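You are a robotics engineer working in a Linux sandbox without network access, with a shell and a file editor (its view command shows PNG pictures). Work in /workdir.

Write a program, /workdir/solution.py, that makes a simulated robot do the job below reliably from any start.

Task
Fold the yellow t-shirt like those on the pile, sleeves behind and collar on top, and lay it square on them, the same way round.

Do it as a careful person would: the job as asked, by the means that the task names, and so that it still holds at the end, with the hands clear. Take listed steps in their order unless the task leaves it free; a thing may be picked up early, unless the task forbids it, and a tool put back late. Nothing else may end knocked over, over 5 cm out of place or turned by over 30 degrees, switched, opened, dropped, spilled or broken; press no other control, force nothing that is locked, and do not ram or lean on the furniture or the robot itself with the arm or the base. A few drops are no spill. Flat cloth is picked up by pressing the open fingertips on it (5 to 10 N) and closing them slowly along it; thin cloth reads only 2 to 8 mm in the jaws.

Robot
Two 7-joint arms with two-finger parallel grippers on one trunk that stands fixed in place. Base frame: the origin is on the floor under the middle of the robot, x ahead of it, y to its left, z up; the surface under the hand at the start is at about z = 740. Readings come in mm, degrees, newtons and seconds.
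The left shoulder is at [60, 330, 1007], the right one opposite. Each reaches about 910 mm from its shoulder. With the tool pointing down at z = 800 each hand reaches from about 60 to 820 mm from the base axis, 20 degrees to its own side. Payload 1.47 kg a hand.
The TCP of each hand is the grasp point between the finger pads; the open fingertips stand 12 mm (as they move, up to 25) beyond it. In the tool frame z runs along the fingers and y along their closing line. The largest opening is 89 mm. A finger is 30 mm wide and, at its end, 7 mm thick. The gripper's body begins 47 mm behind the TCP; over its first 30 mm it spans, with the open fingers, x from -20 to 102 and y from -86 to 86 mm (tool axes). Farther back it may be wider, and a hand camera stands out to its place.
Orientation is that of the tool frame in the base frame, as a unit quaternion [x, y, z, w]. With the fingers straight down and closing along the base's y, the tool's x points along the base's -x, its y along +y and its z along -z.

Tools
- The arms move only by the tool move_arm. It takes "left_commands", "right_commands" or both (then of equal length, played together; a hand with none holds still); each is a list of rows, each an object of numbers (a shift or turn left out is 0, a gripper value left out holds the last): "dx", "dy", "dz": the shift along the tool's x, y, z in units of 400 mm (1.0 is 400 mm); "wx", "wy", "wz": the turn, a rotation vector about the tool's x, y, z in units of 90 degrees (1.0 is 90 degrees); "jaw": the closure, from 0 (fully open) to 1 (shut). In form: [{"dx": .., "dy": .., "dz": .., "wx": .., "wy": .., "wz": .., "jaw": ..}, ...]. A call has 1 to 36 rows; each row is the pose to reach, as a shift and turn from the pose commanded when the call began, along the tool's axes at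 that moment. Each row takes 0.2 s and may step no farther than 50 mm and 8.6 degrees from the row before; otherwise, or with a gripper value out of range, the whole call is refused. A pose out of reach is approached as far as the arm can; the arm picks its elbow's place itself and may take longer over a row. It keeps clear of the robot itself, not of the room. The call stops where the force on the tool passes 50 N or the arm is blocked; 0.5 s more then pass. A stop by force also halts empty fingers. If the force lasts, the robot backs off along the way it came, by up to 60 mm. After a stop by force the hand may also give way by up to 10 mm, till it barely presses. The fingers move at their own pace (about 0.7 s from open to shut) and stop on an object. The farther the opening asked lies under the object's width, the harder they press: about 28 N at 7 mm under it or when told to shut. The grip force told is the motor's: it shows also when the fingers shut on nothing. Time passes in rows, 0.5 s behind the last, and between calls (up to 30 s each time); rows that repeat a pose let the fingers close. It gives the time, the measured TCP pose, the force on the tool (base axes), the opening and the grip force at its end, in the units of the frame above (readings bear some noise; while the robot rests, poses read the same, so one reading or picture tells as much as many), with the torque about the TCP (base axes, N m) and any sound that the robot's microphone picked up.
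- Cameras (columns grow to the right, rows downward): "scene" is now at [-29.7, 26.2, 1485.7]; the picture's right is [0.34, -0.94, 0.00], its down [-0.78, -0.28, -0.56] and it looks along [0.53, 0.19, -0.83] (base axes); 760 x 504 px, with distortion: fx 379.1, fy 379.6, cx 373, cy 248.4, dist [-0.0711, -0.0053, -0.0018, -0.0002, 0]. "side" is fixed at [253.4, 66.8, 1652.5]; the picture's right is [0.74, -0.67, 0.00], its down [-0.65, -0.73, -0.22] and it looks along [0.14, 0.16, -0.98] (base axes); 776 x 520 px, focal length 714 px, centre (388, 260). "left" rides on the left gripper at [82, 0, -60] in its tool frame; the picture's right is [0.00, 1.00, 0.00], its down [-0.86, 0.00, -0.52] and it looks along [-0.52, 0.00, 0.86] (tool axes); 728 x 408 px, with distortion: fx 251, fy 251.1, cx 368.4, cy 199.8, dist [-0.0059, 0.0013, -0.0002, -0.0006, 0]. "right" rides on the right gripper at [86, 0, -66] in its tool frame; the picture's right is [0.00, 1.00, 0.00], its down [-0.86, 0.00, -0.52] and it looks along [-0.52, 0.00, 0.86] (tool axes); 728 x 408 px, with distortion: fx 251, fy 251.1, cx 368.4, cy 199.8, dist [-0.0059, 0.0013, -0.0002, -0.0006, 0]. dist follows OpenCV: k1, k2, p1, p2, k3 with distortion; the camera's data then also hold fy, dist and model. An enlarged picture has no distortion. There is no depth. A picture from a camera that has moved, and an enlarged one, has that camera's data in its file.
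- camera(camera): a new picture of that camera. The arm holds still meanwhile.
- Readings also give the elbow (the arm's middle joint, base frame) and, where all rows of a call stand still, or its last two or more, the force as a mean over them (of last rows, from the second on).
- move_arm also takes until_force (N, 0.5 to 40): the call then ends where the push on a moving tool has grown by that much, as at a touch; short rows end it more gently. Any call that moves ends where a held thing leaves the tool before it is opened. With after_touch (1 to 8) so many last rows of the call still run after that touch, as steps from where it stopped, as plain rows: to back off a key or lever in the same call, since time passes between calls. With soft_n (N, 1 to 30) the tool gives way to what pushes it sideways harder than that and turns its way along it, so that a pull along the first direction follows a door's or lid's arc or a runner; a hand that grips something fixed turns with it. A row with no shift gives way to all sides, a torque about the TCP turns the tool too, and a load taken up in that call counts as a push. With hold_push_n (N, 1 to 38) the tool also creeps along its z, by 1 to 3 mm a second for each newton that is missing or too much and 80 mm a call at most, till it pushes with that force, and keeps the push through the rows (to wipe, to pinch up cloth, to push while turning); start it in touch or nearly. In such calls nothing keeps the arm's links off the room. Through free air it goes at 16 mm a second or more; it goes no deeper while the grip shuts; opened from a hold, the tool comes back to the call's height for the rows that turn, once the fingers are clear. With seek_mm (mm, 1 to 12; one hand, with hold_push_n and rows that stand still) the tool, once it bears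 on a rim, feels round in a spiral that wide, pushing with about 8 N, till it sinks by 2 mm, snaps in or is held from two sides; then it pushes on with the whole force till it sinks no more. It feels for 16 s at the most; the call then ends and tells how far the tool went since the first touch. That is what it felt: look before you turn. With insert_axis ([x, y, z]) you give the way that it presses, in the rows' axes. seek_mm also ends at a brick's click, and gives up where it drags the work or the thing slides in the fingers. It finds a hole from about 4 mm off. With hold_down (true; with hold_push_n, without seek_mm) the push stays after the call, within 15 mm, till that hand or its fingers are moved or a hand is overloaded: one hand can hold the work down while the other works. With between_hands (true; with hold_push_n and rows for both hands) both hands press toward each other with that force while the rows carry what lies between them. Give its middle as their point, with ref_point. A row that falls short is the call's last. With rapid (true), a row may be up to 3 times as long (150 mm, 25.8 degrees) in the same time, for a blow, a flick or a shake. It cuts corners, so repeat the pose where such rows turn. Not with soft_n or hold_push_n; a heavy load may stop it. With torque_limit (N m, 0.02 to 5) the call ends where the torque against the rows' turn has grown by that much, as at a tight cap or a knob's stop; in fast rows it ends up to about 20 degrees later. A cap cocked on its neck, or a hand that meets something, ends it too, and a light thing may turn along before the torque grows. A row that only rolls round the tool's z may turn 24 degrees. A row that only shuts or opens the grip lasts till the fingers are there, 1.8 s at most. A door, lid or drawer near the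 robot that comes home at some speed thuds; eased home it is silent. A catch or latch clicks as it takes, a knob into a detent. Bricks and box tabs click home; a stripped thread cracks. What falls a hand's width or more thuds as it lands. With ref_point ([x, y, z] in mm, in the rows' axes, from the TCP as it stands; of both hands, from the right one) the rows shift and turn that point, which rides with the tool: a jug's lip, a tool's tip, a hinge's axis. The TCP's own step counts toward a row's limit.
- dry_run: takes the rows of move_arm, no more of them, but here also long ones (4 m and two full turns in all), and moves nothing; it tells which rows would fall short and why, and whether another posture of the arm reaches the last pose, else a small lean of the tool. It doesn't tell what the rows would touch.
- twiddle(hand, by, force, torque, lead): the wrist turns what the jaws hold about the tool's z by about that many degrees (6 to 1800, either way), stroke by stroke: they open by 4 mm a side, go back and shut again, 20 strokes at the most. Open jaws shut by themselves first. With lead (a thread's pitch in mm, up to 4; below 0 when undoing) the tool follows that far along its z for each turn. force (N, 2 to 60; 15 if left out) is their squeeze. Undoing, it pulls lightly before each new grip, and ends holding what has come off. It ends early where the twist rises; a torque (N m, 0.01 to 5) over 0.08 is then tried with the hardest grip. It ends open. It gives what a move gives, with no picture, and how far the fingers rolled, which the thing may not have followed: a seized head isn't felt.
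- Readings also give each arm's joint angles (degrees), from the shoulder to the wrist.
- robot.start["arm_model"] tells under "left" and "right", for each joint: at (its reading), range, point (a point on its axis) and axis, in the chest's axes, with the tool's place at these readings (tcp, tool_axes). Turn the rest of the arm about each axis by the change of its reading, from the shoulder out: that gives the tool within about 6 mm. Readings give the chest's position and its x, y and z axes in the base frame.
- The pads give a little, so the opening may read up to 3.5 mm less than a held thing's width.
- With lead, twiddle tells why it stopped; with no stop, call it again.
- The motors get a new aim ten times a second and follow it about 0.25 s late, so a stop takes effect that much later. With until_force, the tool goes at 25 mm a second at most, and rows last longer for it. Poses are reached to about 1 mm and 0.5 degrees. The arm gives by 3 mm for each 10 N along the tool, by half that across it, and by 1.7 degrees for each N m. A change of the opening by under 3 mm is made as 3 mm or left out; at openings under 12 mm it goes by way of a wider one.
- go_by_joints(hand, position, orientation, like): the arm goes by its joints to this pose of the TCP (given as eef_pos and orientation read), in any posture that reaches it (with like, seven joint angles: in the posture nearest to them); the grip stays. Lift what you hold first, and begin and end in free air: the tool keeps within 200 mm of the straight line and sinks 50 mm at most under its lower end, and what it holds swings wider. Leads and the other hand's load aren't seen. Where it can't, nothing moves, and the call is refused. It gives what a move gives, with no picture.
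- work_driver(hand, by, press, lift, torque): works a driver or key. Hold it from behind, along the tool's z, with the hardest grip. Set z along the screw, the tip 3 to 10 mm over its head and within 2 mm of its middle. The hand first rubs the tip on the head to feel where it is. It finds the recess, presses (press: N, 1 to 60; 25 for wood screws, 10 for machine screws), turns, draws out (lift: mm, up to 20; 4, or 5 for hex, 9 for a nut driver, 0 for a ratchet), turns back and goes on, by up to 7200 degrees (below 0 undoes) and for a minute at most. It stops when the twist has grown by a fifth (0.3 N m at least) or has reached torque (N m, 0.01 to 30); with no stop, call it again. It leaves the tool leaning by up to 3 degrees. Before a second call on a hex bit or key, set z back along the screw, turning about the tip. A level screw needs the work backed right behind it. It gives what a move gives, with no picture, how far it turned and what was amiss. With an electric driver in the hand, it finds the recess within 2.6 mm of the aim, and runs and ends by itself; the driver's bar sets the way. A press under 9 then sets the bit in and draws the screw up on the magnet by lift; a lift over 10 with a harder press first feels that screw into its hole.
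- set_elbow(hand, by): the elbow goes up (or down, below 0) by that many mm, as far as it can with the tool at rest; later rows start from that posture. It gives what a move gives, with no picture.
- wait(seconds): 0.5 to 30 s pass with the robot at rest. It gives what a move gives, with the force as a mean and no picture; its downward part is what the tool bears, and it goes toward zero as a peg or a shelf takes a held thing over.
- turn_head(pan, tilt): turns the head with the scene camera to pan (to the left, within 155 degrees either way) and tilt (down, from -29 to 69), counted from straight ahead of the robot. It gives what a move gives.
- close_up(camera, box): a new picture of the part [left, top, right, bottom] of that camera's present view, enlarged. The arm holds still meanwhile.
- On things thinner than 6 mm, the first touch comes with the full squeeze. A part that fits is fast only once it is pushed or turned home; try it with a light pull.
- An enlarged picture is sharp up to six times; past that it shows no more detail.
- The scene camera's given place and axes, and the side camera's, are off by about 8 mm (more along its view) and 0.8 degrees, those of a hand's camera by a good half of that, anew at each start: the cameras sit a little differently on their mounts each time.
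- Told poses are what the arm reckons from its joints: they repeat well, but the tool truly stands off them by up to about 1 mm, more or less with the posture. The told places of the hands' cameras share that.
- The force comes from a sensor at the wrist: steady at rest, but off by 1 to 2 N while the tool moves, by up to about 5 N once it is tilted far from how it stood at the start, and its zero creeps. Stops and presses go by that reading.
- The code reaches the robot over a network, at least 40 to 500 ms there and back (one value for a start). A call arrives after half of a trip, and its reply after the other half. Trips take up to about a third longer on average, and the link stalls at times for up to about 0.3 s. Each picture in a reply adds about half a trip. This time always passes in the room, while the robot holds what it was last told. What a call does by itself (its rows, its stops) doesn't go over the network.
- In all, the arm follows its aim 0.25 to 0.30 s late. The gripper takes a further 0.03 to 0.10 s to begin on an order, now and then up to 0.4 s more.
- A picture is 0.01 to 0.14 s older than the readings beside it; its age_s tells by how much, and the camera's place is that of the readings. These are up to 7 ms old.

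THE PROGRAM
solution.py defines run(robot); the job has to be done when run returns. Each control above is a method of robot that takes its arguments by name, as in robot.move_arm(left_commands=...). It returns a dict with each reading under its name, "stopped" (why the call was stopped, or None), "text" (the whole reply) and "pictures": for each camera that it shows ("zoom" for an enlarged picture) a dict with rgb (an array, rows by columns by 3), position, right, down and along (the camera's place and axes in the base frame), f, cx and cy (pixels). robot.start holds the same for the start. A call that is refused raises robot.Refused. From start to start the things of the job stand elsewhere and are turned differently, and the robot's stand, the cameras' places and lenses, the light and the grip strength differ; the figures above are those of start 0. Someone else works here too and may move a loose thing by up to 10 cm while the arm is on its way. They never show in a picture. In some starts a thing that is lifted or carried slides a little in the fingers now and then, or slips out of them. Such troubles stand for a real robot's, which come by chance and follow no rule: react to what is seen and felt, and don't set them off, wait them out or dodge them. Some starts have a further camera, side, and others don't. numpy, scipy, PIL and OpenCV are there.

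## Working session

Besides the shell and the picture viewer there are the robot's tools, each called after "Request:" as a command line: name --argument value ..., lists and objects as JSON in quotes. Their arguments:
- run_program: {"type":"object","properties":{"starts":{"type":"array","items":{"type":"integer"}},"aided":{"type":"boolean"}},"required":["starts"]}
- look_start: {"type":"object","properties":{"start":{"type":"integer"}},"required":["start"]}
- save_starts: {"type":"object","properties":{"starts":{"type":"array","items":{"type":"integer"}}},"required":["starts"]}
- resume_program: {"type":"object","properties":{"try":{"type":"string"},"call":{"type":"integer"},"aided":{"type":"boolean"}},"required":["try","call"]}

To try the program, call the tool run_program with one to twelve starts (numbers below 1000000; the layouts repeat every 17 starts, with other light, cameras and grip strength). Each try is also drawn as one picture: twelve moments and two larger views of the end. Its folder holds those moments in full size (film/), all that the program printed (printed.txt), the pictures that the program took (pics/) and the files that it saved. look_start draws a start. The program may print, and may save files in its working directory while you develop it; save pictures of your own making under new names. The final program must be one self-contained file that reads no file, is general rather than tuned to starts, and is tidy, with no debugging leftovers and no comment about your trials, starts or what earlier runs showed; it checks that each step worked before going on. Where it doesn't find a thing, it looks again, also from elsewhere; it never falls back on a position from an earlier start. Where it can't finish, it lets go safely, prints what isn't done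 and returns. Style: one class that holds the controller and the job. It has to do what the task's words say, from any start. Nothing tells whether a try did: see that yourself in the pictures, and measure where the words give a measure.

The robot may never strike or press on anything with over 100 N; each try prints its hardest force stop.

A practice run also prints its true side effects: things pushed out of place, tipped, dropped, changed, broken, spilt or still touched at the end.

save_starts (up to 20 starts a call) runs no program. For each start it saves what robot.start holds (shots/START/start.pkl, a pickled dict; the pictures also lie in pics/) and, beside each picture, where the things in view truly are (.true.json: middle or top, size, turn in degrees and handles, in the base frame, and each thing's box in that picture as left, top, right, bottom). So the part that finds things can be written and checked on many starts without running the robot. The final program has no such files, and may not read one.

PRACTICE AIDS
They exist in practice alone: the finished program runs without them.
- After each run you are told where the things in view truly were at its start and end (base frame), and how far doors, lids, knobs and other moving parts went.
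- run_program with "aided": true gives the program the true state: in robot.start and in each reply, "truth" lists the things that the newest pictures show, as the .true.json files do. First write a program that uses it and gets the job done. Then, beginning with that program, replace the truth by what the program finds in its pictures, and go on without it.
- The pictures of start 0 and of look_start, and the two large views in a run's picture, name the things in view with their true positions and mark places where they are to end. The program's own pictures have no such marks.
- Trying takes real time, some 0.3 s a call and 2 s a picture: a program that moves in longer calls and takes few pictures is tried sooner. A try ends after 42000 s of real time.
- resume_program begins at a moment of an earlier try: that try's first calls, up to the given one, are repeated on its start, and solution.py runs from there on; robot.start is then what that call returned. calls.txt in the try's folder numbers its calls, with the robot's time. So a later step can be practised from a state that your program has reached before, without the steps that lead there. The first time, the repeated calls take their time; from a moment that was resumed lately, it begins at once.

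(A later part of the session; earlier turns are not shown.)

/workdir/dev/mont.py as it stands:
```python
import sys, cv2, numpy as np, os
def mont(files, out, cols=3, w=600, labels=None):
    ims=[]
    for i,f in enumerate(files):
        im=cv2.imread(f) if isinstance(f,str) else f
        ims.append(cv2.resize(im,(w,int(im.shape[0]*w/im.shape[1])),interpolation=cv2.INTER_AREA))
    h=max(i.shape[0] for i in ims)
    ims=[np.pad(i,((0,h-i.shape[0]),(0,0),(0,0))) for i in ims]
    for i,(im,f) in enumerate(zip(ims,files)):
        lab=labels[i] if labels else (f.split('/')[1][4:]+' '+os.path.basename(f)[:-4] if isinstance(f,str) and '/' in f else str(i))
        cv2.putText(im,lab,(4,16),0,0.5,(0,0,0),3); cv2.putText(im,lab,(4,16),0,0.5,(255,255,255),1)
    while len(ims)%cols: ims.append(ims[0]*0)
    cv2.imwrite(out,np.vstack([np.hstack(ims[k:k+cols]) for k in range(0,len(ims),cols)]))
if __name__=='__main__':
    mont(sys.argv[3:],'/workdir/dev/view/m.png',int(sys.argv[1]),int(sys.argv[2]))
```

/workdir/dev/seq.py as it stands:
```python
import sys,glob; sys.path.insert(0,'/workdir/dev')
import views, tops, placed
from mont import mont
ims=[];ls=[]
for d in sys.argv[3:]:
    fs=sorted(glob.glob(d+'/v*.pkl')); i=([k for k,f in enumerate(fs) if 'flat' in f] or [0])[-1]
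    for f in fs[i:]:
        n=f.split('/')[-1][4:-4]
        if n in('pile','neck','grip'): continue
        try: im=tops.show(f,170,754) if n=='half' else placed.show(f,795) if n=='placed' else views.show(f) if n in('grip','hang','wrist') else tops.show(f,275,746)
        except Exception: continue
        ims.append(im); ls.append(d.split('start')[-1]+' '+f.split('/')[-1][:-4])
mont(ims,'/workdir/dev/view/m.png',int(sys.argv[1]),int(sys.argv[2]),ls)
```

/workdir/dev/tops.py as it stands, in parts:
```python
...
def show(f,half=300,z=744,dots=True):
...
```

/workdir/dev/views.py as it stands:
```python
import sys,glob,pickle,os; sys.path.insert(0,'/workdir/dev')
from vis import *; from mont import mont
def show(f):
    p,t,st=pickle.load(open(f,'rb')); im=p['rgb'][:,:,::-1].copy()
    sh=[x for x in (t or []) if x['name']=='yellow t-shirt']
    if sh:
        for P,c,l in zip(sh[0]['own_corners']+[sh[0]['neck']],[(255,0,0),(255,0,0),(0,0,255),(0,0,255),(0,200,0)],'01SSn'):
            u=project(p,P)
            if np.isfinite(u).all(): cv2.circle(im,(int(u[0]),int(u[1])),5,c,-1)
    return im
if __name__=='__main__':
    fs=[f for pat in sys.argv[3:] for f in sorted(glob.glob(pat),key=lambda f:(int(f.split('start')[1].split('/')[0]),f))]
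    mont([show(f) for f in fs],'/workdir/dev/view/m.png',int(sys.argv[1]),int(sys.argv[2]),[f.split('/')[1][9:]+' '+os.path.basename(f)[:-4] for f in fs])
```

View /workdir/dev/view/m.png

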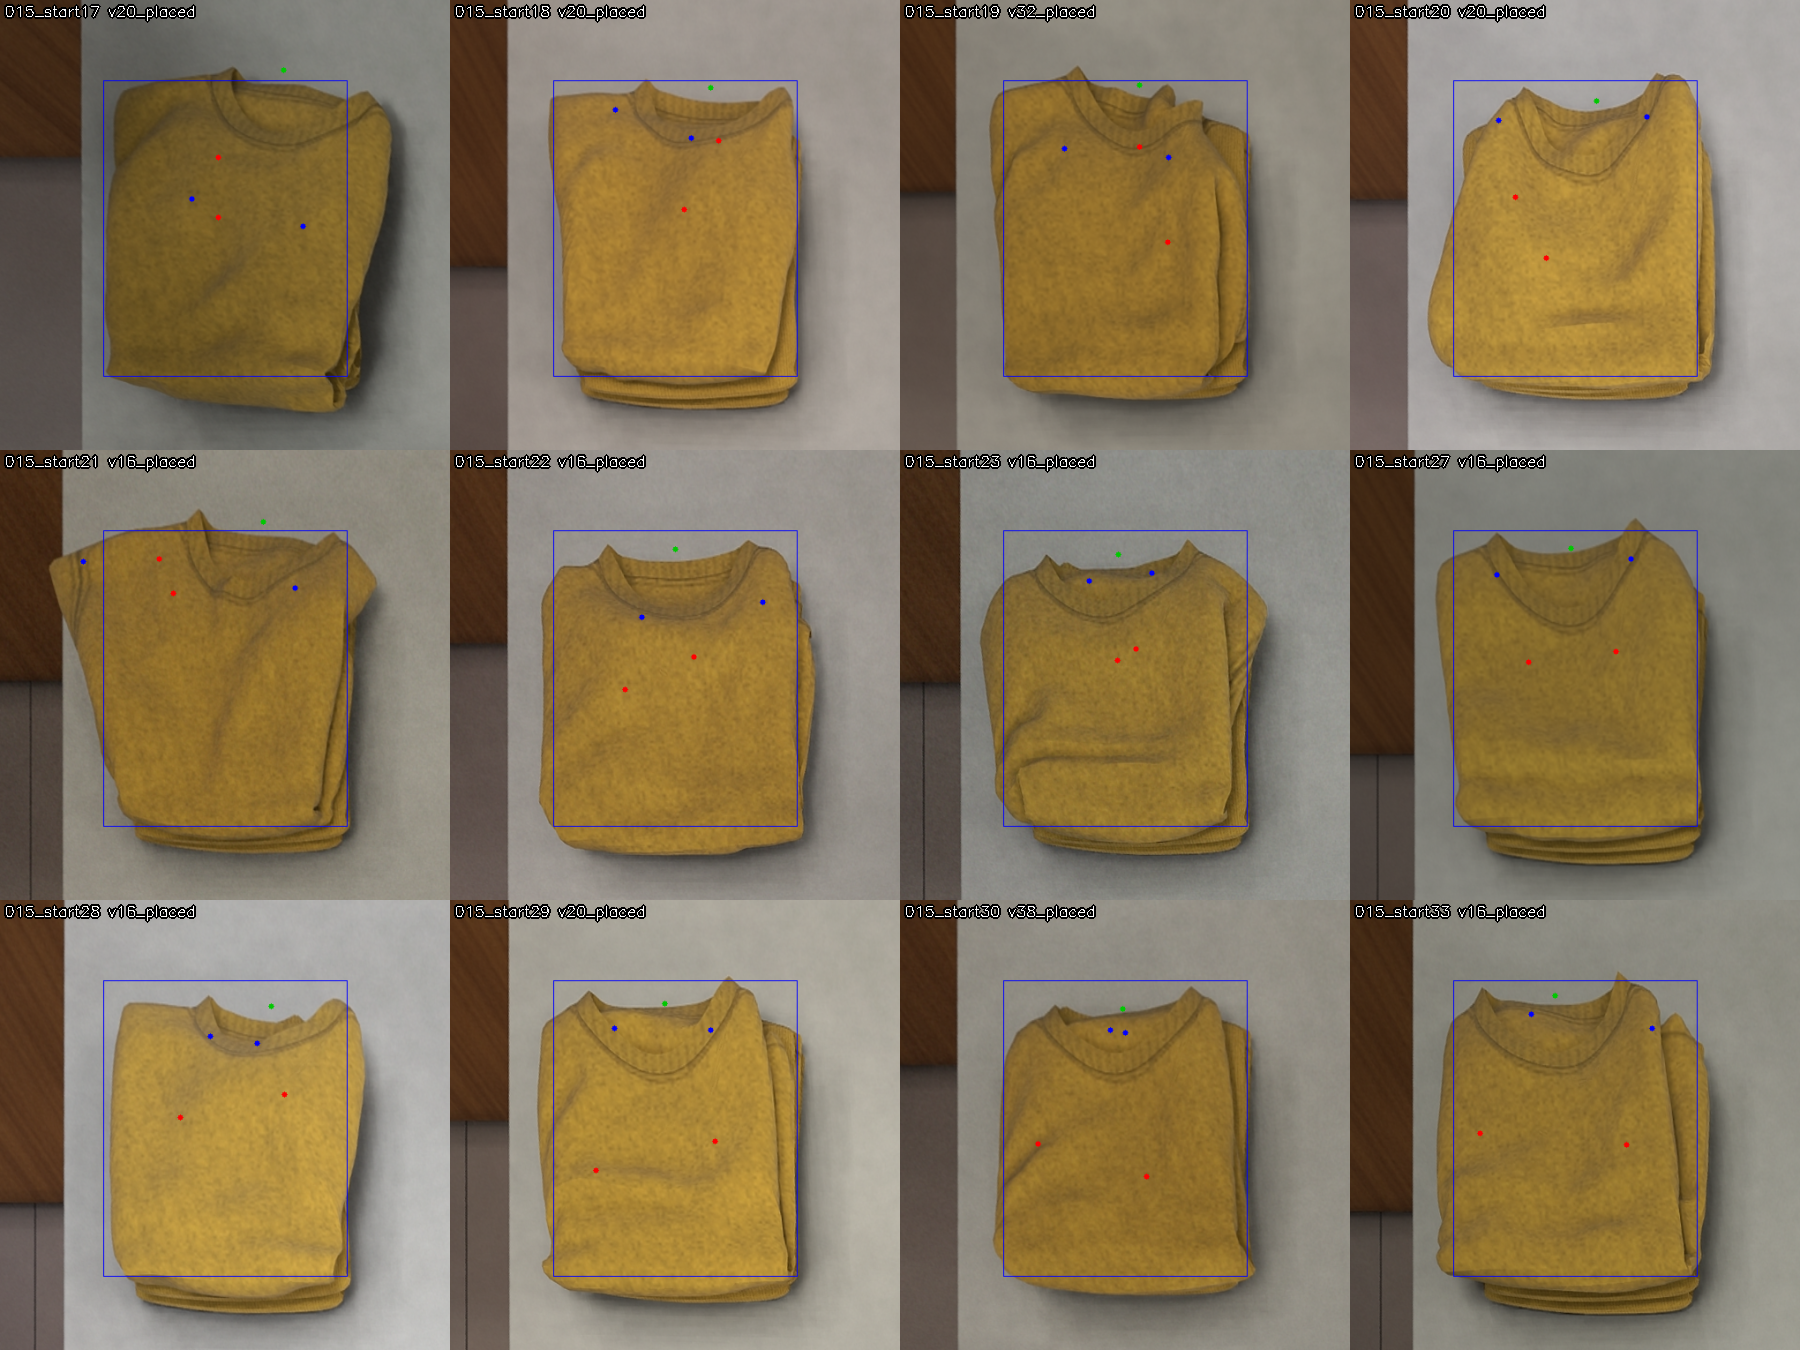

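```bash
cd /workdir; python3 dev/seq.py 6 330 runs/015_start17 runs/015_start18 runs/015_start21 runs/015_start28; python3 dev/offs.py 'runs/015_*'; cat dev/offs.py
```

```text
015_start17 | grip neck [ -42. -206.   -5.] | pile dz 2 neck [ -38.    9. -228.] hem [  21. -159.][ -39. -160.] | hang neck [ -36.   49. -211.] | half top 59.0
015_start18 | grip neck [ -11. -185.   -4.] | pile dz 0 neck [ -30.    7. -207.] hem [  31. -188.][ -13. -181.] | hang neck [ -35.    9. -199.] | half top 56.0
015_start19 | grip neck [ -21. -194.   -2.] | pile dz -2 neck [ -11.   10. -218.] hem [  47. -178.][ -22. -177.] | hang neck [ -13.   18. -220.] | half top 66.0
015_start20 | grip neck [ -10. -181.   -8.] | pile dz 0 neck [ -13.   18. -198.] hem [  35. -198.][ -47. -186.] | hang neck [ -13.   24. -197.] | half top 58.0
015_start21 | grip neck [ -12. -195.   -4.] | pile dz -2 neck [ -16.   10. -224.] hem [  62. -194.][ -32. -182.] | hang neck [ -21.   18. -218.] | half top 54.0
015_start22 | grip neck [  -3. -193.   -8.] | pile dz -3 neck [  -1.    6. -211.] hem [  34. -173.][ -43. -176.] | hang neck [   1.    8. -213.] | half top 46.0
015_start23 | grip neck [ -10. -179.   -5.] | pile dz 1 neck [   0.    9. -196.] hem [   7. -178.][ -17. -188.] | hang neck [   2.   35. -193.] | half top 59.0
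015_start27 | grip neck [  -7. -173.   -6.] | pile dz -1 neck [  -2.   12. -196.] hem [  52. -194.][ -29. -196.] | hang neck [  -3.   33. -192.] | half top 56.0
015_start28 | grip neck [ -28. -182.   -5.] | pile dz 1 neck [ -32.   -2. -202.] hem [  -7. -173.][ -11. -185.] | hang neck [ -40.   14. -194.] | half top 60.0
015_start29 | grip neck [   2. -179.   -7.] | pile dz -1 neck [  -3.   -7. -199.] hem [  39. -184.][ -25. -183.] | hang neck [  -0.   19. -199.] | half top 61.0
015_start30 | grip neck [  -6. -172.   -7.] | pile dz -2 neck [  -2.   -0. -190.] hem [   0. -184.][  -0. -176.] | hang neck [  -1.    2. -191.] | half top 63.0
015_start33 | grip neck [  -5. -179.   -7.] | pile dz -1 neck [  10.    9. -199.] hem [  21. -187.][ -46. -186.] | hang neck [   5.   22. -195.] | half top 57.0
import sys,glob,pickle,re; sys.path.insert(0,'/workdir/dev')
from base import *
np.set_printoptions(precision=0,suppress=True,linewidth=200)
def tips(st): return [np.array(st[h+'_eef_pos'])+Rotation.from_quat(st[h+'_orientation']).apply([0,0,24.6]) for h in HANDS]
for d in [x for p in sys.argv[1:] for x in sorted(glob.glob(p))]:
    fs=sorted(glob.glob(d+'/v*.pkl')); g=[k for k,f in enumerate(fs) if 'grip' in f]
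    if not g: continue
    out=d.split('/')[-1]
    for f in fs[g[-1]:]:
        n=f.split('/')[-1][4:-4]
        if n not in('grip','pile','hang'): continue
        p,t,st=pickle.load(open(f,'rb')); l,r=tips(st); sh=[x for x in t if x['name']=='yellow t-shirt'][0]; m=(l+r)/2; u=unit(l-r); v=np.array([u[1],-u[0],0])
        c=lambda P:np.array([(np.array(P)-m)@u,(np.array(P)-m)@v,P[2]-m[2]])
        out+=f' | {n} dz {l[2]-r[2]:.0f} neck {c(sh["neck"])} hem {c(sh["own_corners"][0])[[0,2]]}{c(sh["own_corners"][1])[[0,2]]}' if n=='pile' else f' | {n} neck {c(sh["neck"])}'
    sh=[x for x in pickle.load(open(fs[g[-1]-1],'rb'))[1] if x['name']=='yellow t-shirt'][0]
    print(out,'| half top',sh['top_z']-740)
```

View /workdir/dev/view/m.png

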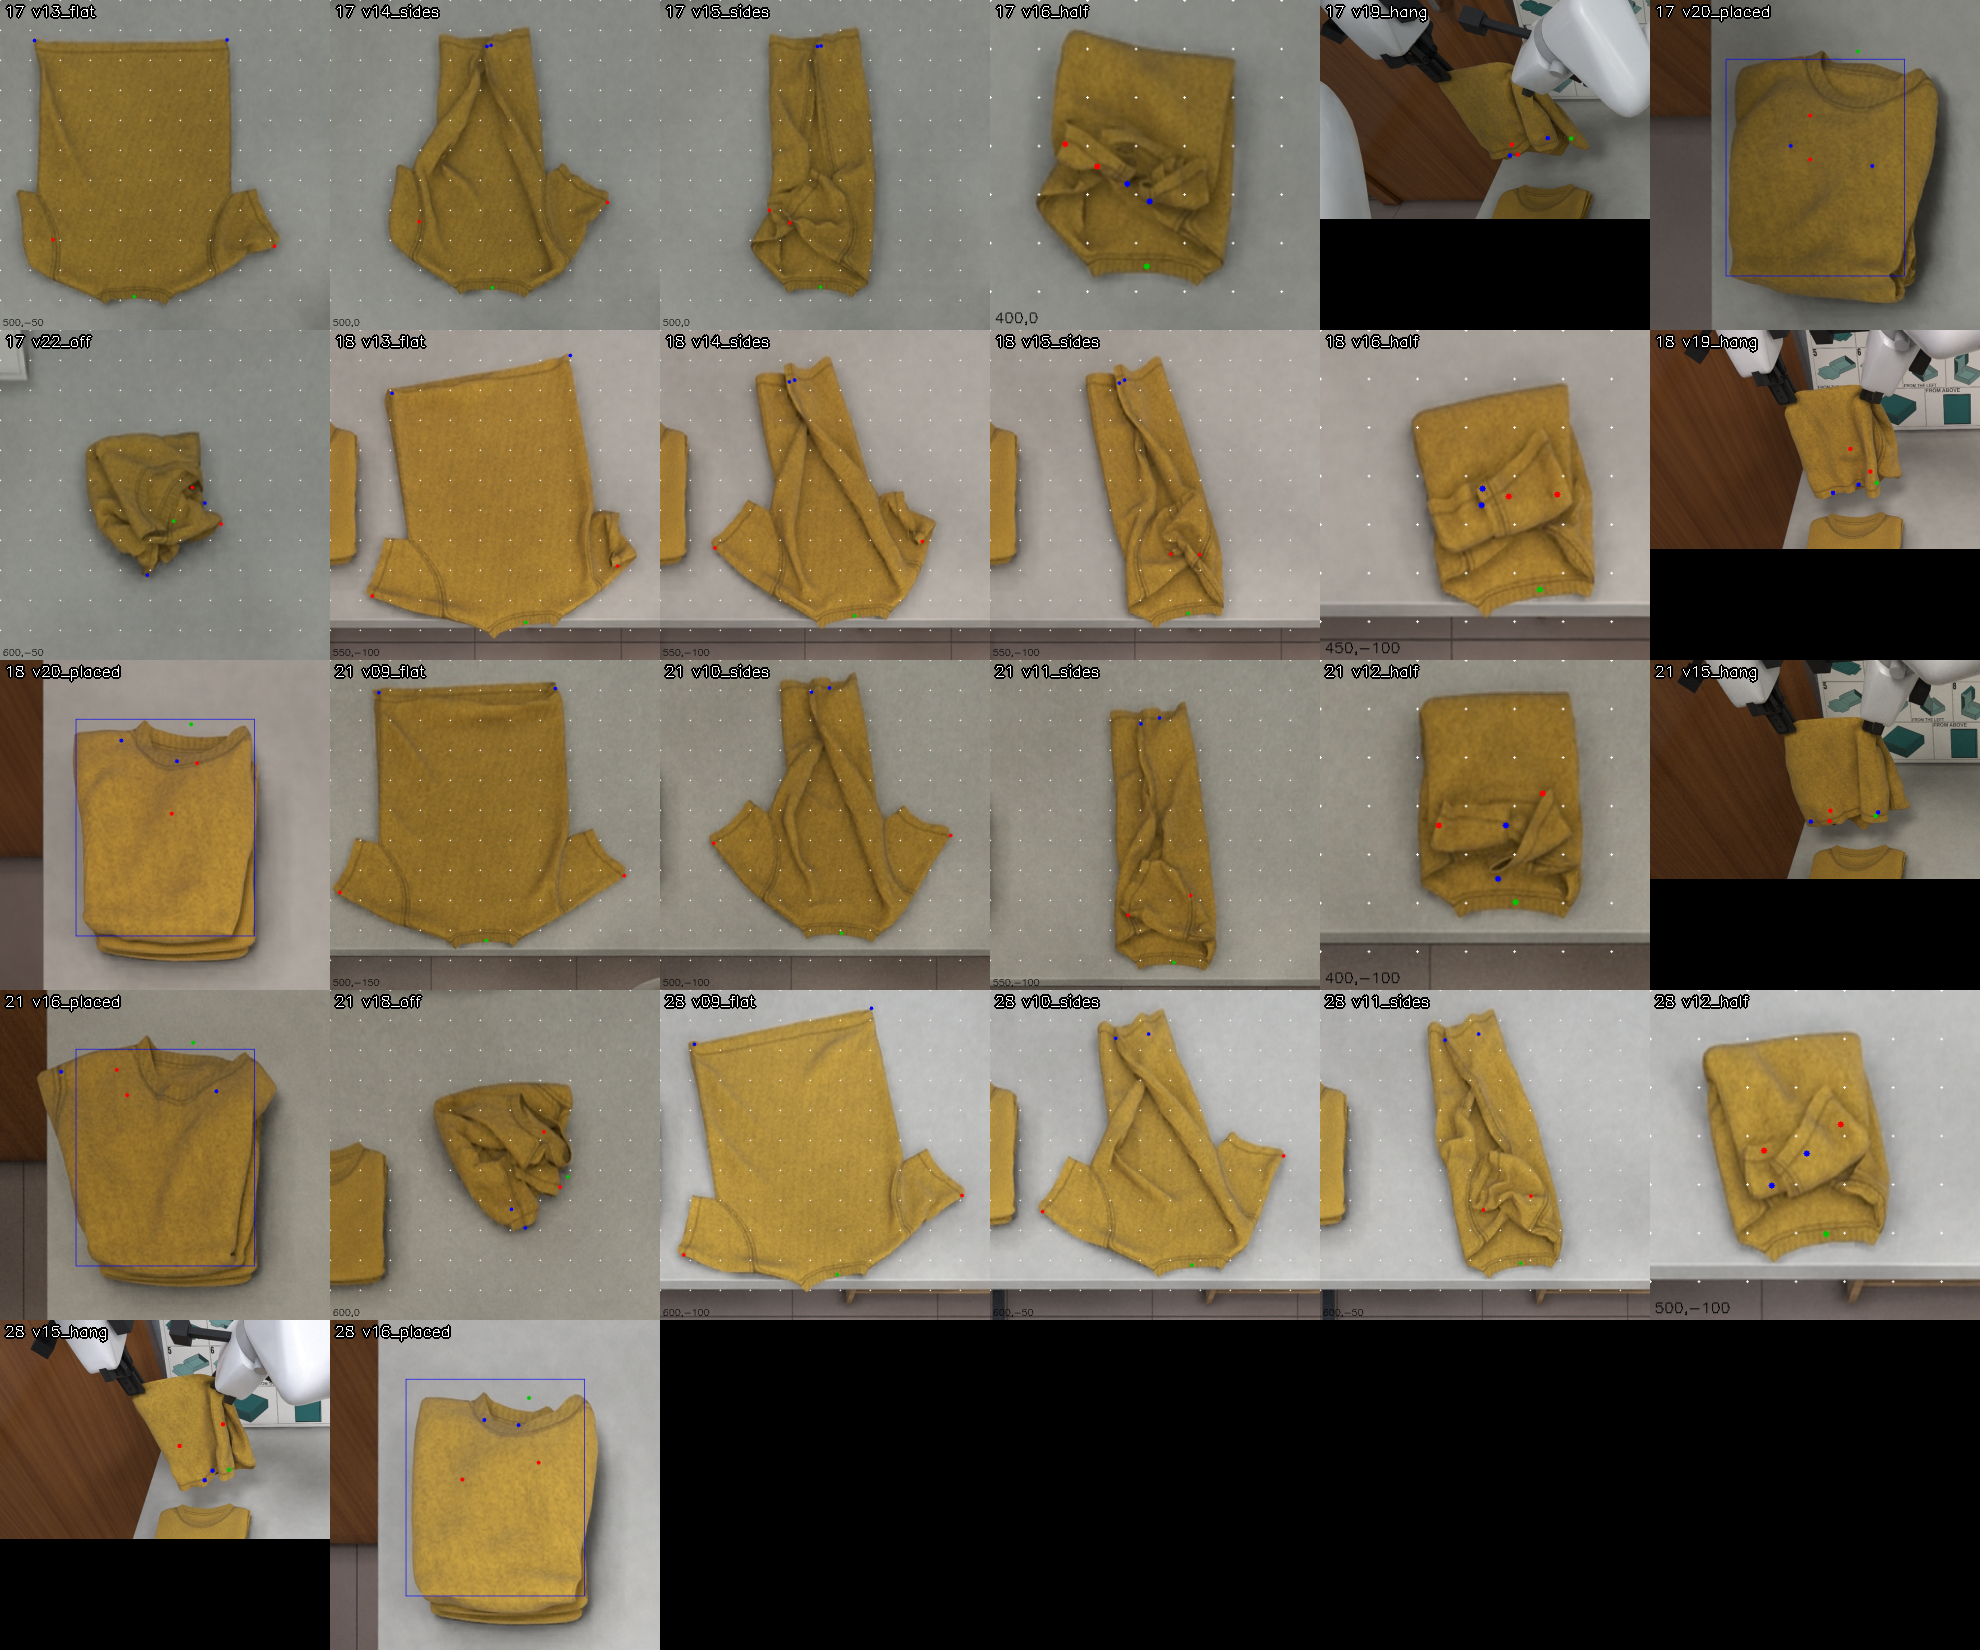

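```bash
cd /workdir; ls runs | tr '\n' ' '; echo; grep -h "VAR" runs/0{08,09,10,11,12,13}_*/log.txt | cut -c1-150 | sort | uniq | head -50; ls runs/013_*/ | head -30; grep -n "def " dev/job_013.py dev/r012/job.py | cut -c1-110 | grep -iE "stack|take_fold|half|shoulder|carry"; head -c 2500 dev/exp007.py
```

```text
002_start3 003_start3 004_start2 004_start3 004_start5 004_start9 005_start0 005_start1 005_start10 005_start12 005_start13 005_start14 005_start16 005_start3 005_start4 005_start5 005_start7 005_start8 006_start0 006_start1 006_start10 006_start12 006_start13 006_start16 006_start2 006_start3 006_start4 006_start5 006_start7 006_start8 007_start0 007_start1 007_start10 007_start12 007_start13 007_start16 007_start2 007_start3 007_start4 007_start5 007_start7 007_start8 008_start1 009_start3 010_start1 011_start0 011_start1 011_start10 011_start11 011_start13 011_start14 011_start7 011_start8 012_start0 012_start1 012_start10 012_start11 012_start13 012_start14 012_start2 012_start3 012_start4 012_start6 012_start7 012_start8 013_start6 014_start0 014_start10 014_start11 014_start12 014_start14 014_start15 014_start16 014_start2 014_start5 014_start7 014_start8 014_start9 015_start17 015_start18 015_start19 015_start20 015_start21 015_start22 015_start23 015_start27 015_start28 015_start29 015_start30 015_start33 
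calls.txt
film
film.png
log.txt
pics
printed.txt
solution.py
v01_flat.pkl
v02_hems.pkl
v03_sleeves.pkl
v04_half.pkl
v05_grip.pkl
v06_wrist.pkl
v07_hang.pkl
v08_wrist.pkl
v09_hang.pkl
v10_wrist.pkl
v11_hang.pkl
v12_placed.pkl
dev/job_013.py:285:    def fold_in_half(self, cloth, pose):
dev/job_013.py:313:    def stack(self, cloth, pose):
dev/r012/job.py:300:    def fold_in_half(self, cloth, pose):
dev/r012/job.py:352:    def stack(self, cloth, pose):
import sys; sys.path.insert(0, '/workdir/dev')
from lib2 import *
from lib import print
PARK={'left':([330,480,1020],20),'right':([330,-620,1020],-20)}
OTHER={'left':'right','right':'left'}
VAR={1:0,2:1,3:2,4:3,5:4,7:5,8:0,10:1,12:2,13:3,16:4,0:5}
def run(robot):
    b = Bot2(robot); b.pile=np.array([x for x in b.truth if 'folded' in x['name']][0]['centre']); b.front=b.pile[0]-192
    try: var=VAR[int(os.getcwd().split('start')[-1])]
    except Exception: var=int(os.environ.get('VAR',0))
    print('var',var)
    b.setup()
    b.go({h:(*PARK[h],0.7) for h in H},step=130)
    xw=max(450,b.front+170); yl=min(b.pile[1]-140,140); yc=yl-250; xn=max(b.front+25,290)
    def key():
        t=b.shirt(); return np.array(t['own_corners']+[t['neck']])[:,:2]
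    def both(x,z,W,az): return {'left':([x,yc+W/2,z],az['left']),'right':([x,yc-W/2,z],az['right'])}
    def spread(depth,az,most=70,name='hang'):
        W=np.linalg.norm(b.tip('left')-b.tip('right')); xs=min(xn+depth+70,b.front+520,850)
        b.go({h:(b.tip(h)+[0,0,60],None,None,'keep') for h in H}|{'step':60},dict(both(xs,TABLE+depth+25,W-10,az),step=100),note='lift')
        W=b.stretch(most)-4
        b.look([[xs,y,z] for y in (yc-300,yc+300) for z in (TABLE,TABLE+depth+50)],name)
        b.go(both(xs-0.42*(xs-xn),TABLE+0.66*depth,W,az),both(xn+15,TABLE+35,W,az),both(xn,TABLE+12,W,az),note='lay')
    pts=b.cloth('heap',(b.front,b.front+600,-350,b.pile[1]-100))
    cen=pts.mean(0); d=unit(pts[np.argmax(np.linalg.norm(pts-cen,axis=1))]-cen)
    g,v,e=b.tip_grasp(pts,d,12)
    for it in range(3):
        ok=b.pinch({'right':(g,azim(v)+90)},20,hover=25,tol=90,via=120)
        b.go({'right':(np.r_[g,TABLE+100],None,None,'keep'),'step':50},{'right':([xw,yl-30,TABLE+540],b.az('right')),'step':110},{'rows':1},
             {'right':([xw,yl-380,TABLE+270],-45),'step':65},{'right':([xw,yl-680,TABLE+25],-90),'step':65},note='rope')
        pts=b.cloth('rope'); hand=b.tip('right')[:2]
        g,v,e=b.tip_grasp(pts,unit(pts[np.argmax(np.linalg.norm(pts-hand,axis=1))]-hand)); L=np.linalg.norm(g-hand); print('rope',L,g,v)
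        if b.st['right_finger_gap']>0.6: break
    for it in range(2):
        if b.pinch({'left':(g,azim(v)+90)},hover=20,prefer=-90,tol=60): break
    depth=350; AZ={'left':-90,'right':-90}
    for it in range(3):
        spread(depth,AZ,name=f'hang{it}'); pts=b.cloth(f'laid{it}'); K=key()
        near={h:int(np.argmin(np.linalg.norm(K[:4]-b.tip(h)[:2],axis=1))) for h in H}; print('holding',near,[np.linagrep: runs/008_*/log.txt: No such file or directory
grep: runs/009_*/log.txt: No such file or directory
grep: runs/010_*/log.txt: No such file or directory
```

```bash
cd /workdir; python3 dev/seq.py 6 330 runs/015_start27 runs/015_start22 runs/015_start23 runs/015_start29 runs/015_start33 runs/015_start20
```

```text
(no output)
```

View /workdir/dev/view/m.png

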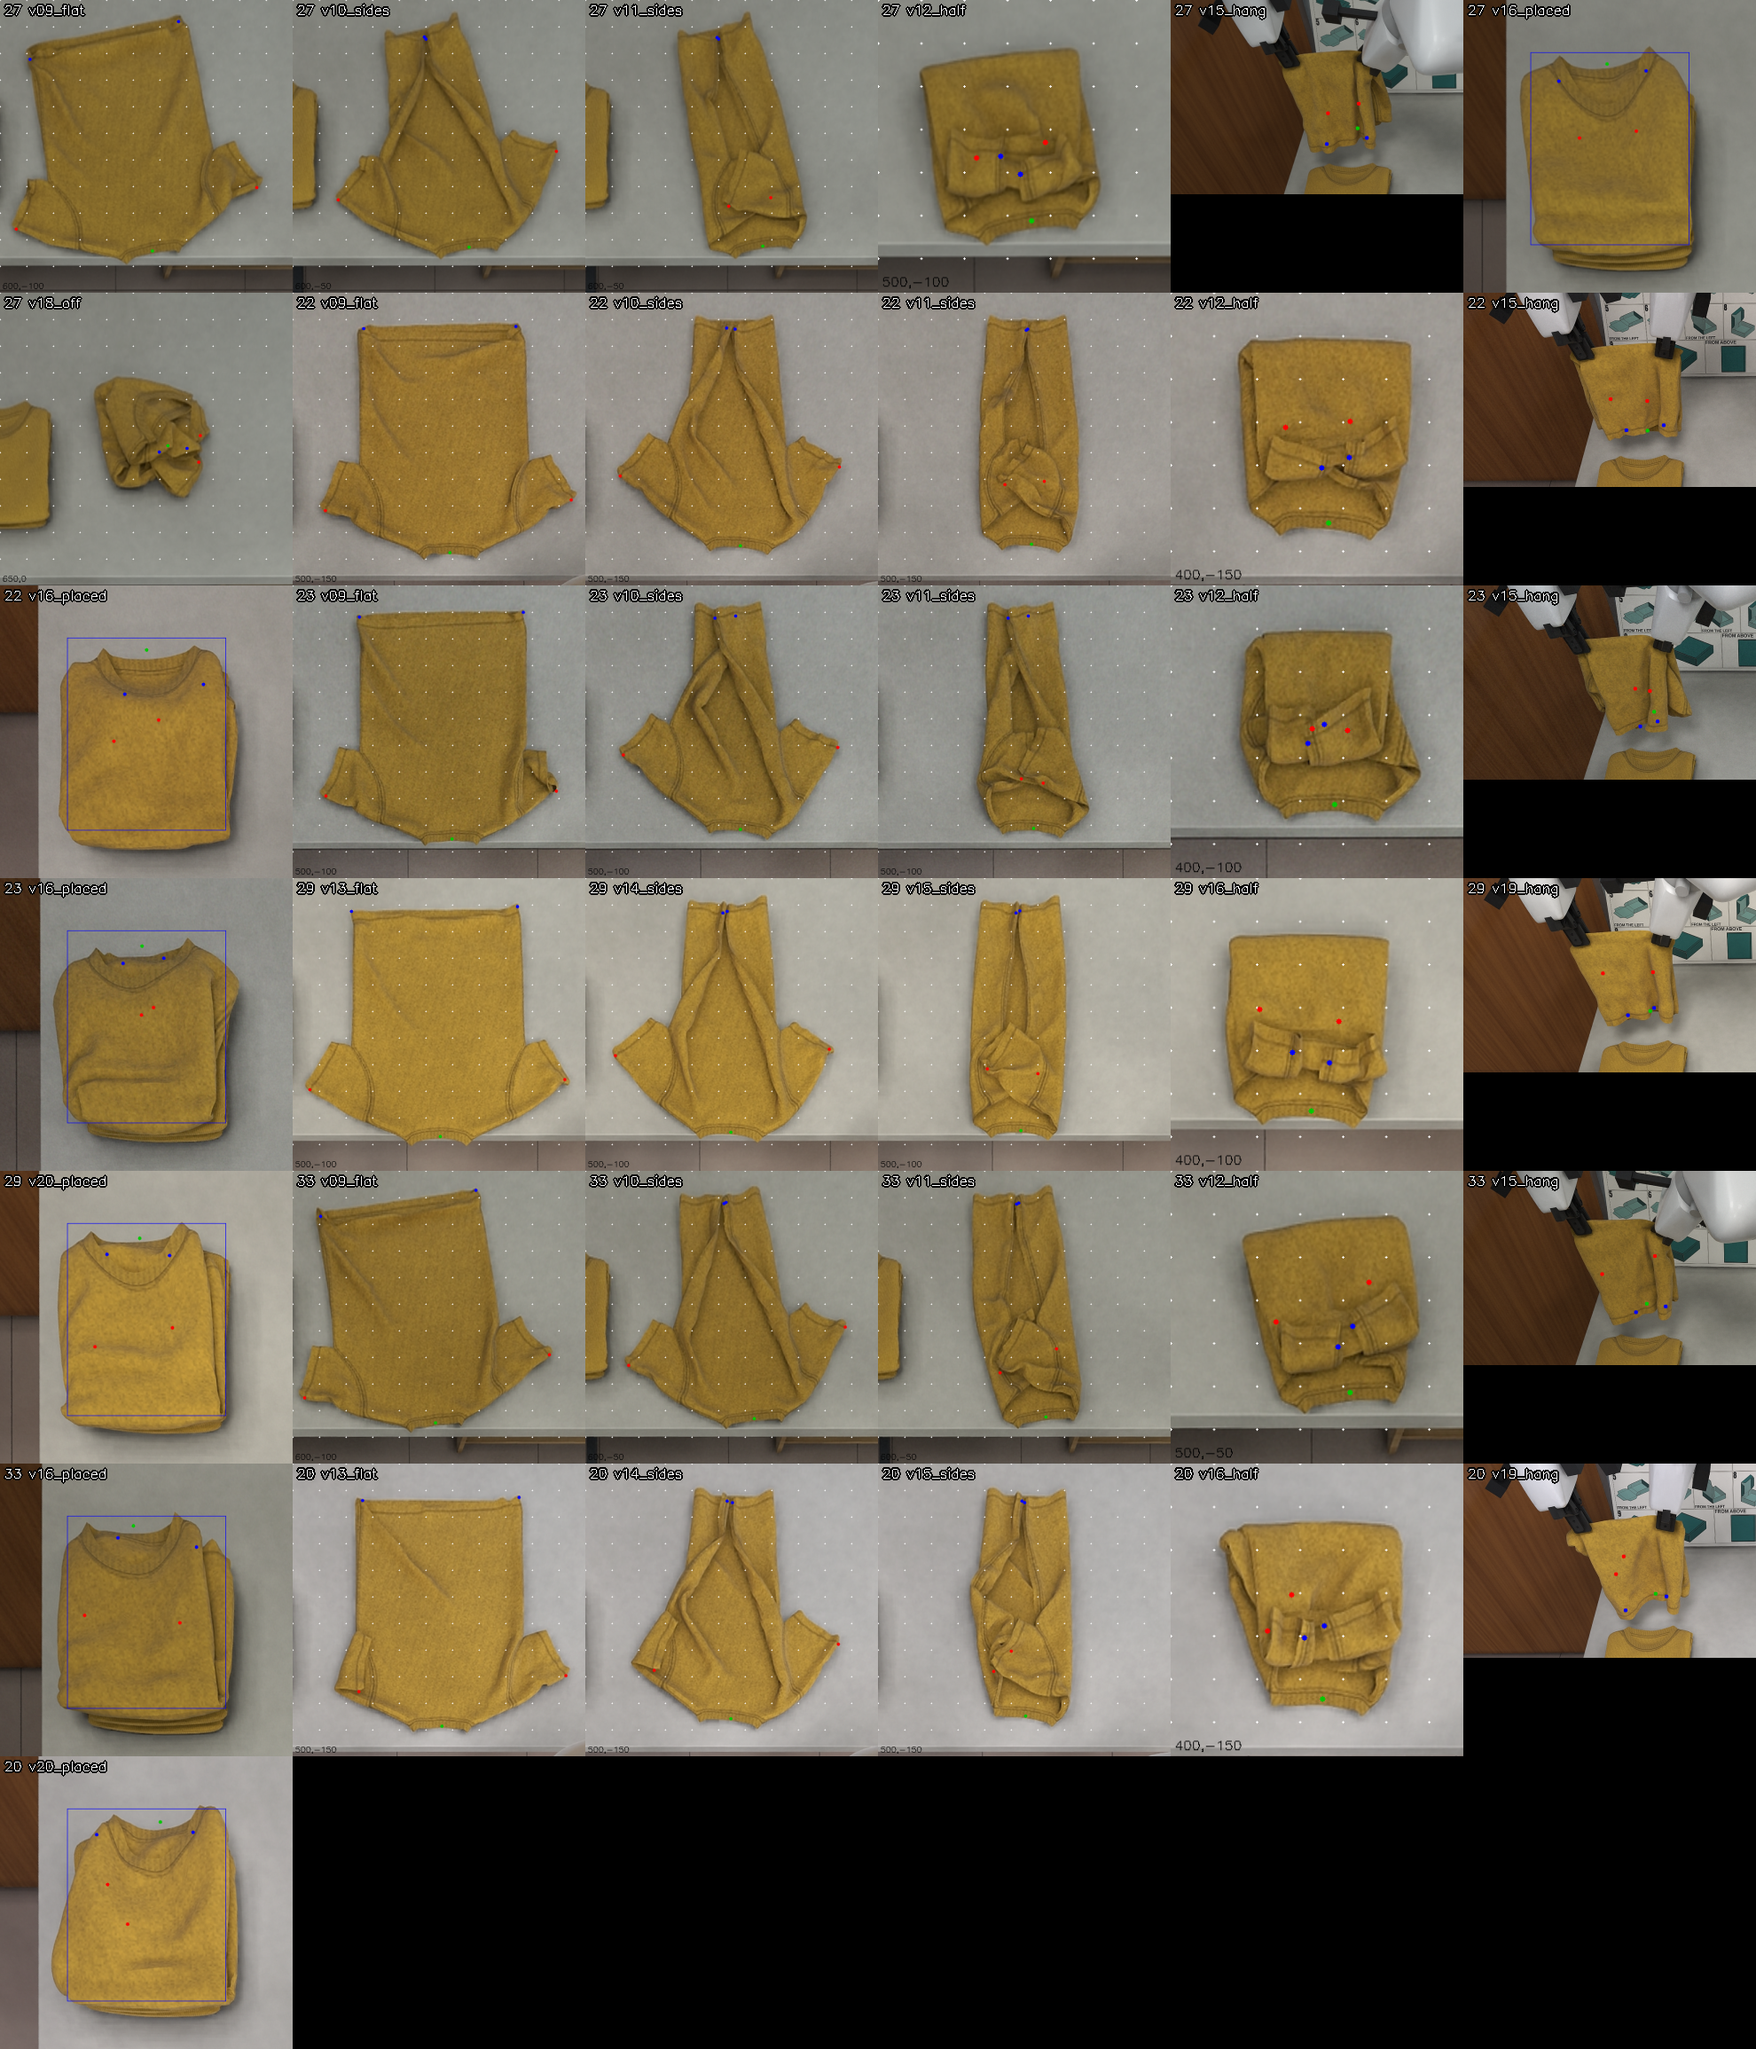

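```bash
cd /workdir; cat dev/tops.py; for n in 19 30; do grep -E "view|fits|flat \[|TROUBLE|hang [0-9]|margins|targets" runs/015_start$n/log.txt | cut -c1-130 | tr '\n' '|' | sed 's/   */ /g'; echo; echo; done; for d in runs/015_*; do echo -n "${d##*start} "; grep -E "flat \[" $d/log.txt | tail -1; done; python3 - <<'E'
import sys,glob; sys.path.insert(0,'/workdir/dev')
import tops; from mont import mont
ims=[];ls=[]
for n in (19,30):
    for f in sorted(glob.glob(f'runs/015_start{n}/v*.pkl')):
        k=f.split('/')[-1][4:-4]
        if k in('laid','flat','sides','half','swap','heap','again','strip'):
            ims.append(tops.show(f,300,746)); ls.append(f'{n} '+f.split('/')[-1][:-4])
mont(ims,'dev/view/m.png',8,240,ls)
E
```

```text
import sys,glob,pickle,os; sys.path.insert(0,'/workdir/dev')
from vis import *; from mont import mont
def show(f,half=300,z=744,dots=True):
    p,t,st=pickle.load(open(f,'rb'))
    sh=[x for x in (t or []) if x['name']=='yellow t-shirt']
    im=top(p,150,1000,-800,150,z,4.0); m=cv2.morphologyEx(yellow(im).astype(np.uint8),cv2.MORPH_OPEN,np.ones((3,3)))
    n,l,s,c=cv2.connectedComponentsWithStats(m); k=1+np.argmax(s[1:,4]); cx=1000-4*(s[k,1]+s[k,3]/2); cy=150-4*(s[k,0]+s[k,2]/2)
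    cx,cy=round(cx/50)*50,round(cy/50)*50
    im=top(p,cx-half,cx+half,cy-half,cy+half,z,1.0)[:,:,::-1].copy()
    for k in range(0,2*half,50):
        for j in range(0,2*half,50): cv2.circle(im,(k,j),1,(255,255,255),-1)
    if sh and dots:
        for P,c in zip(sh[0]['own_corners']+[sh[0]['neck']],[(255,0,0),(255,0,0),(0,0,255),(0,0,255),(0,200,0)]):
            cv2.circle(im,(int(cy+half-P[1]),int(cx+half-P[0])),3,c,-1)
    cv2.putText(im,f'{cx},{cy}',(4,2*half-8),0,0.5,(0,0,0),1)
    return im
if __name__=='__main__':
    fs=[f for pat in sys.argv[4:] for f in sorted(glob.glob(pat),key=lambda f:(int(f.split('start')[1].split('/')[0]),f))]
    mont([show(f,int(sys.argv[3])) for f in fs],'/workdir/dev/view/m.png',int(sys.argv[1]),int(sys.argv[2]),[f.split('/')[1][9:]+' '+os.path.basename(f)[:-4] for f in fs])
 view 1 survey| view 2 heap| view 3 rope| hang 447| view 4 hang| view 5 laid| fits [ 421. -127. 180.] 0.97| hang 290| TROUBLE the shirt slipped out of the fingers| view 6 heap| view 7 rope| hang 434| view 8 hang| view 9 laid| fits [ 493. -113. 155.] 0.46| hang 421| view 10 hang| view 11 laid| fits [ 445. -198. 191.] 0.6| hang 478| view 12 hang| view 13 laid| fits [ 385. -177. 182.] 1.0| hang 296| view 14 hang| view 15 laid| fits [ 293. -151. 180.] 0.68| view 16 neck| view 17 swap| hang 295| view 18 hang| view 19 laid| fits [ 281. -163. 182.] 0.76| view 20 neck| view 21 flat| flat [ 279. -155. 181.] 0.76 {'left': 205, 'right': 225} [ 711. -147. 2.] 1.0| hang 287| view 22 hang| view 23 laid| fits [ 273. -139. 178.] 0.9| view 24 neck| view 25 flat| flat [ 275. -139. 179.] 0.93 {'left': 205, 'right': 189} [ 709. -151. -0.] 0.94| targets {'left': array([ -3., 382.]), 'right': array([ -9., 383.])}| margins (365, 400) {'left': 151, 'right': 157}| view 26 sides| margins (365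, 400) {'left': 71, 'right': 63}| targets {'left': array([ 27., 134.]), 'right': array([ 23., 211.])}| margins (40, 225) {'left': 194, 'right': 157}| view 27 sides| margins (40, 225) {'left': 80, 'right': 93}| view 28 half| view 29 grip| view 30 pile| view 31 hang| view 32 placed| view 33 neck|

 view 1 survey| view 2 heap| view 3 rope| hang 442| view 4 hang| view 5 laid| fits [ 427. -136. 181.] 1.0| hang 295| view 6 hang| view 7 laid| fits [ 286. -171. 181.] 0.84| view 8 neck| view 9 flat| flat [ 286. -171. 181.] 0.84 {'left': 183, 'right': 166} [ 723. -162. 1.] 0.94| hang 289| view 10 hang| view 11 laid| fits [ 270. -163. 182.] 0.76| view 12 neck| view 13 flat| flat [ 270. -163. 182.] 0.75 {'left': 184, 'right': 189} [ 708. -149. 1.] 0.89| hang 289| view 14 hang| view 15 laid| fits [ 269. -151. 179.] 0.75| view 16 neck| view 17 flat| flat [ 269. -151. 179.] 0.75 {'left': 197, 'right': 182} [ 710. -152. 0.] 0.79| hang 286| view 18 hang| view 19 laid| fits [ 269. -146. 179.] 0.75| view 20 neck| view 21 flat| flat [ 269. -146. 179.] 0.74 {'left': 208, 'right': 192} [ 709. -151. 0.] 0.78| TROUBLE the shirt would not lie flat| view 22 heap| view 23 rope| hang 495| view 24 hang| view 25 laid| fits [ 396. -178. 192.] 0.64| hang 494| view 26 hang| view 27 laid| fits [ 371. -151. 181.] 0.99| hang 293| view 28 hang| view 29 laid| fits [ 278. -154. 180.] 0.89| view 30 neck| view 31 flat| flat [ 277. -158. 181.] 0.82 {'left': 213, 'right': 235} [ 718. -151. -2.] 0.96| targets {'left': array([ 3., 381.]), 'right': array([-11., 383.])}| margins (365, 400) {'left': 156, 'right': 159}| view 32 sides| margins (365, 400) {'left': 77, 'right': 61}| targets {'left': array([ 20., 164.]), 'right': array([-61., 121.])}| margins (40, 225) {'left': 195, 'right': 172}| view 33 sides| margins (40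, 225) {'left': 103, 'right': 77}| view 34 half| view 35 grip| view 36 pile| view 37 hang| view 38 placed| view 39 neck|

17    flat [268.   6. 179.] 0.99 {'left': 184, 'right': 235} [705.   1.   0.] 0.97
18    flat [ 322. -149.  191.] 0.94 {'left': 235, 'right': 198} [753. -69.  10.] 1.0
19    flat [ 275. -139.  179.] 0.93 {'left': 205, 'right': 189} [ 709. -151.   -0.] 0.94
20    flat [ 273. -154.  181.] 0.89 {'left': 189, 'right': 229} [ 707. -150.    0.] 1.0
21    flat [ 297. -132.  184.] 1.0 {'left': 232, 'right': 233} [ 733. -104.    2.] 0.98
22    flat [ 277. -166.  182.] 0.97 {'left': 226, 'right': 231} [ 716. -154.    1.] 0.99
23    flat [ 288. -114.  181.] 0.86 {'left': 224, 'right': 202} [ 726. -106.    1.] 1.0
27    flat [ 391. -105.  191.] 0.99 {'left': 230, 'right': 224} [818. -23.  11.] 0.97
28    flat [ 388. -116.  192.] 0.99 {'left': 231, 'right': 232} [815. -25.  11.] 1.0
29    flat [ 274. -100.  180.] 0.99 {'left': 239, 'right': 233} [717. -95.   1.] 1.0
30    flat [ 277. -158.  181.] 0.82 {'left': 213, 'right': 235} [ 718. -151.   -2.] 0.96
33    flat [388. -87. 188.] 0.91 {'left': 226, 'right': 232} [820. -22.   8.] 1.0
```

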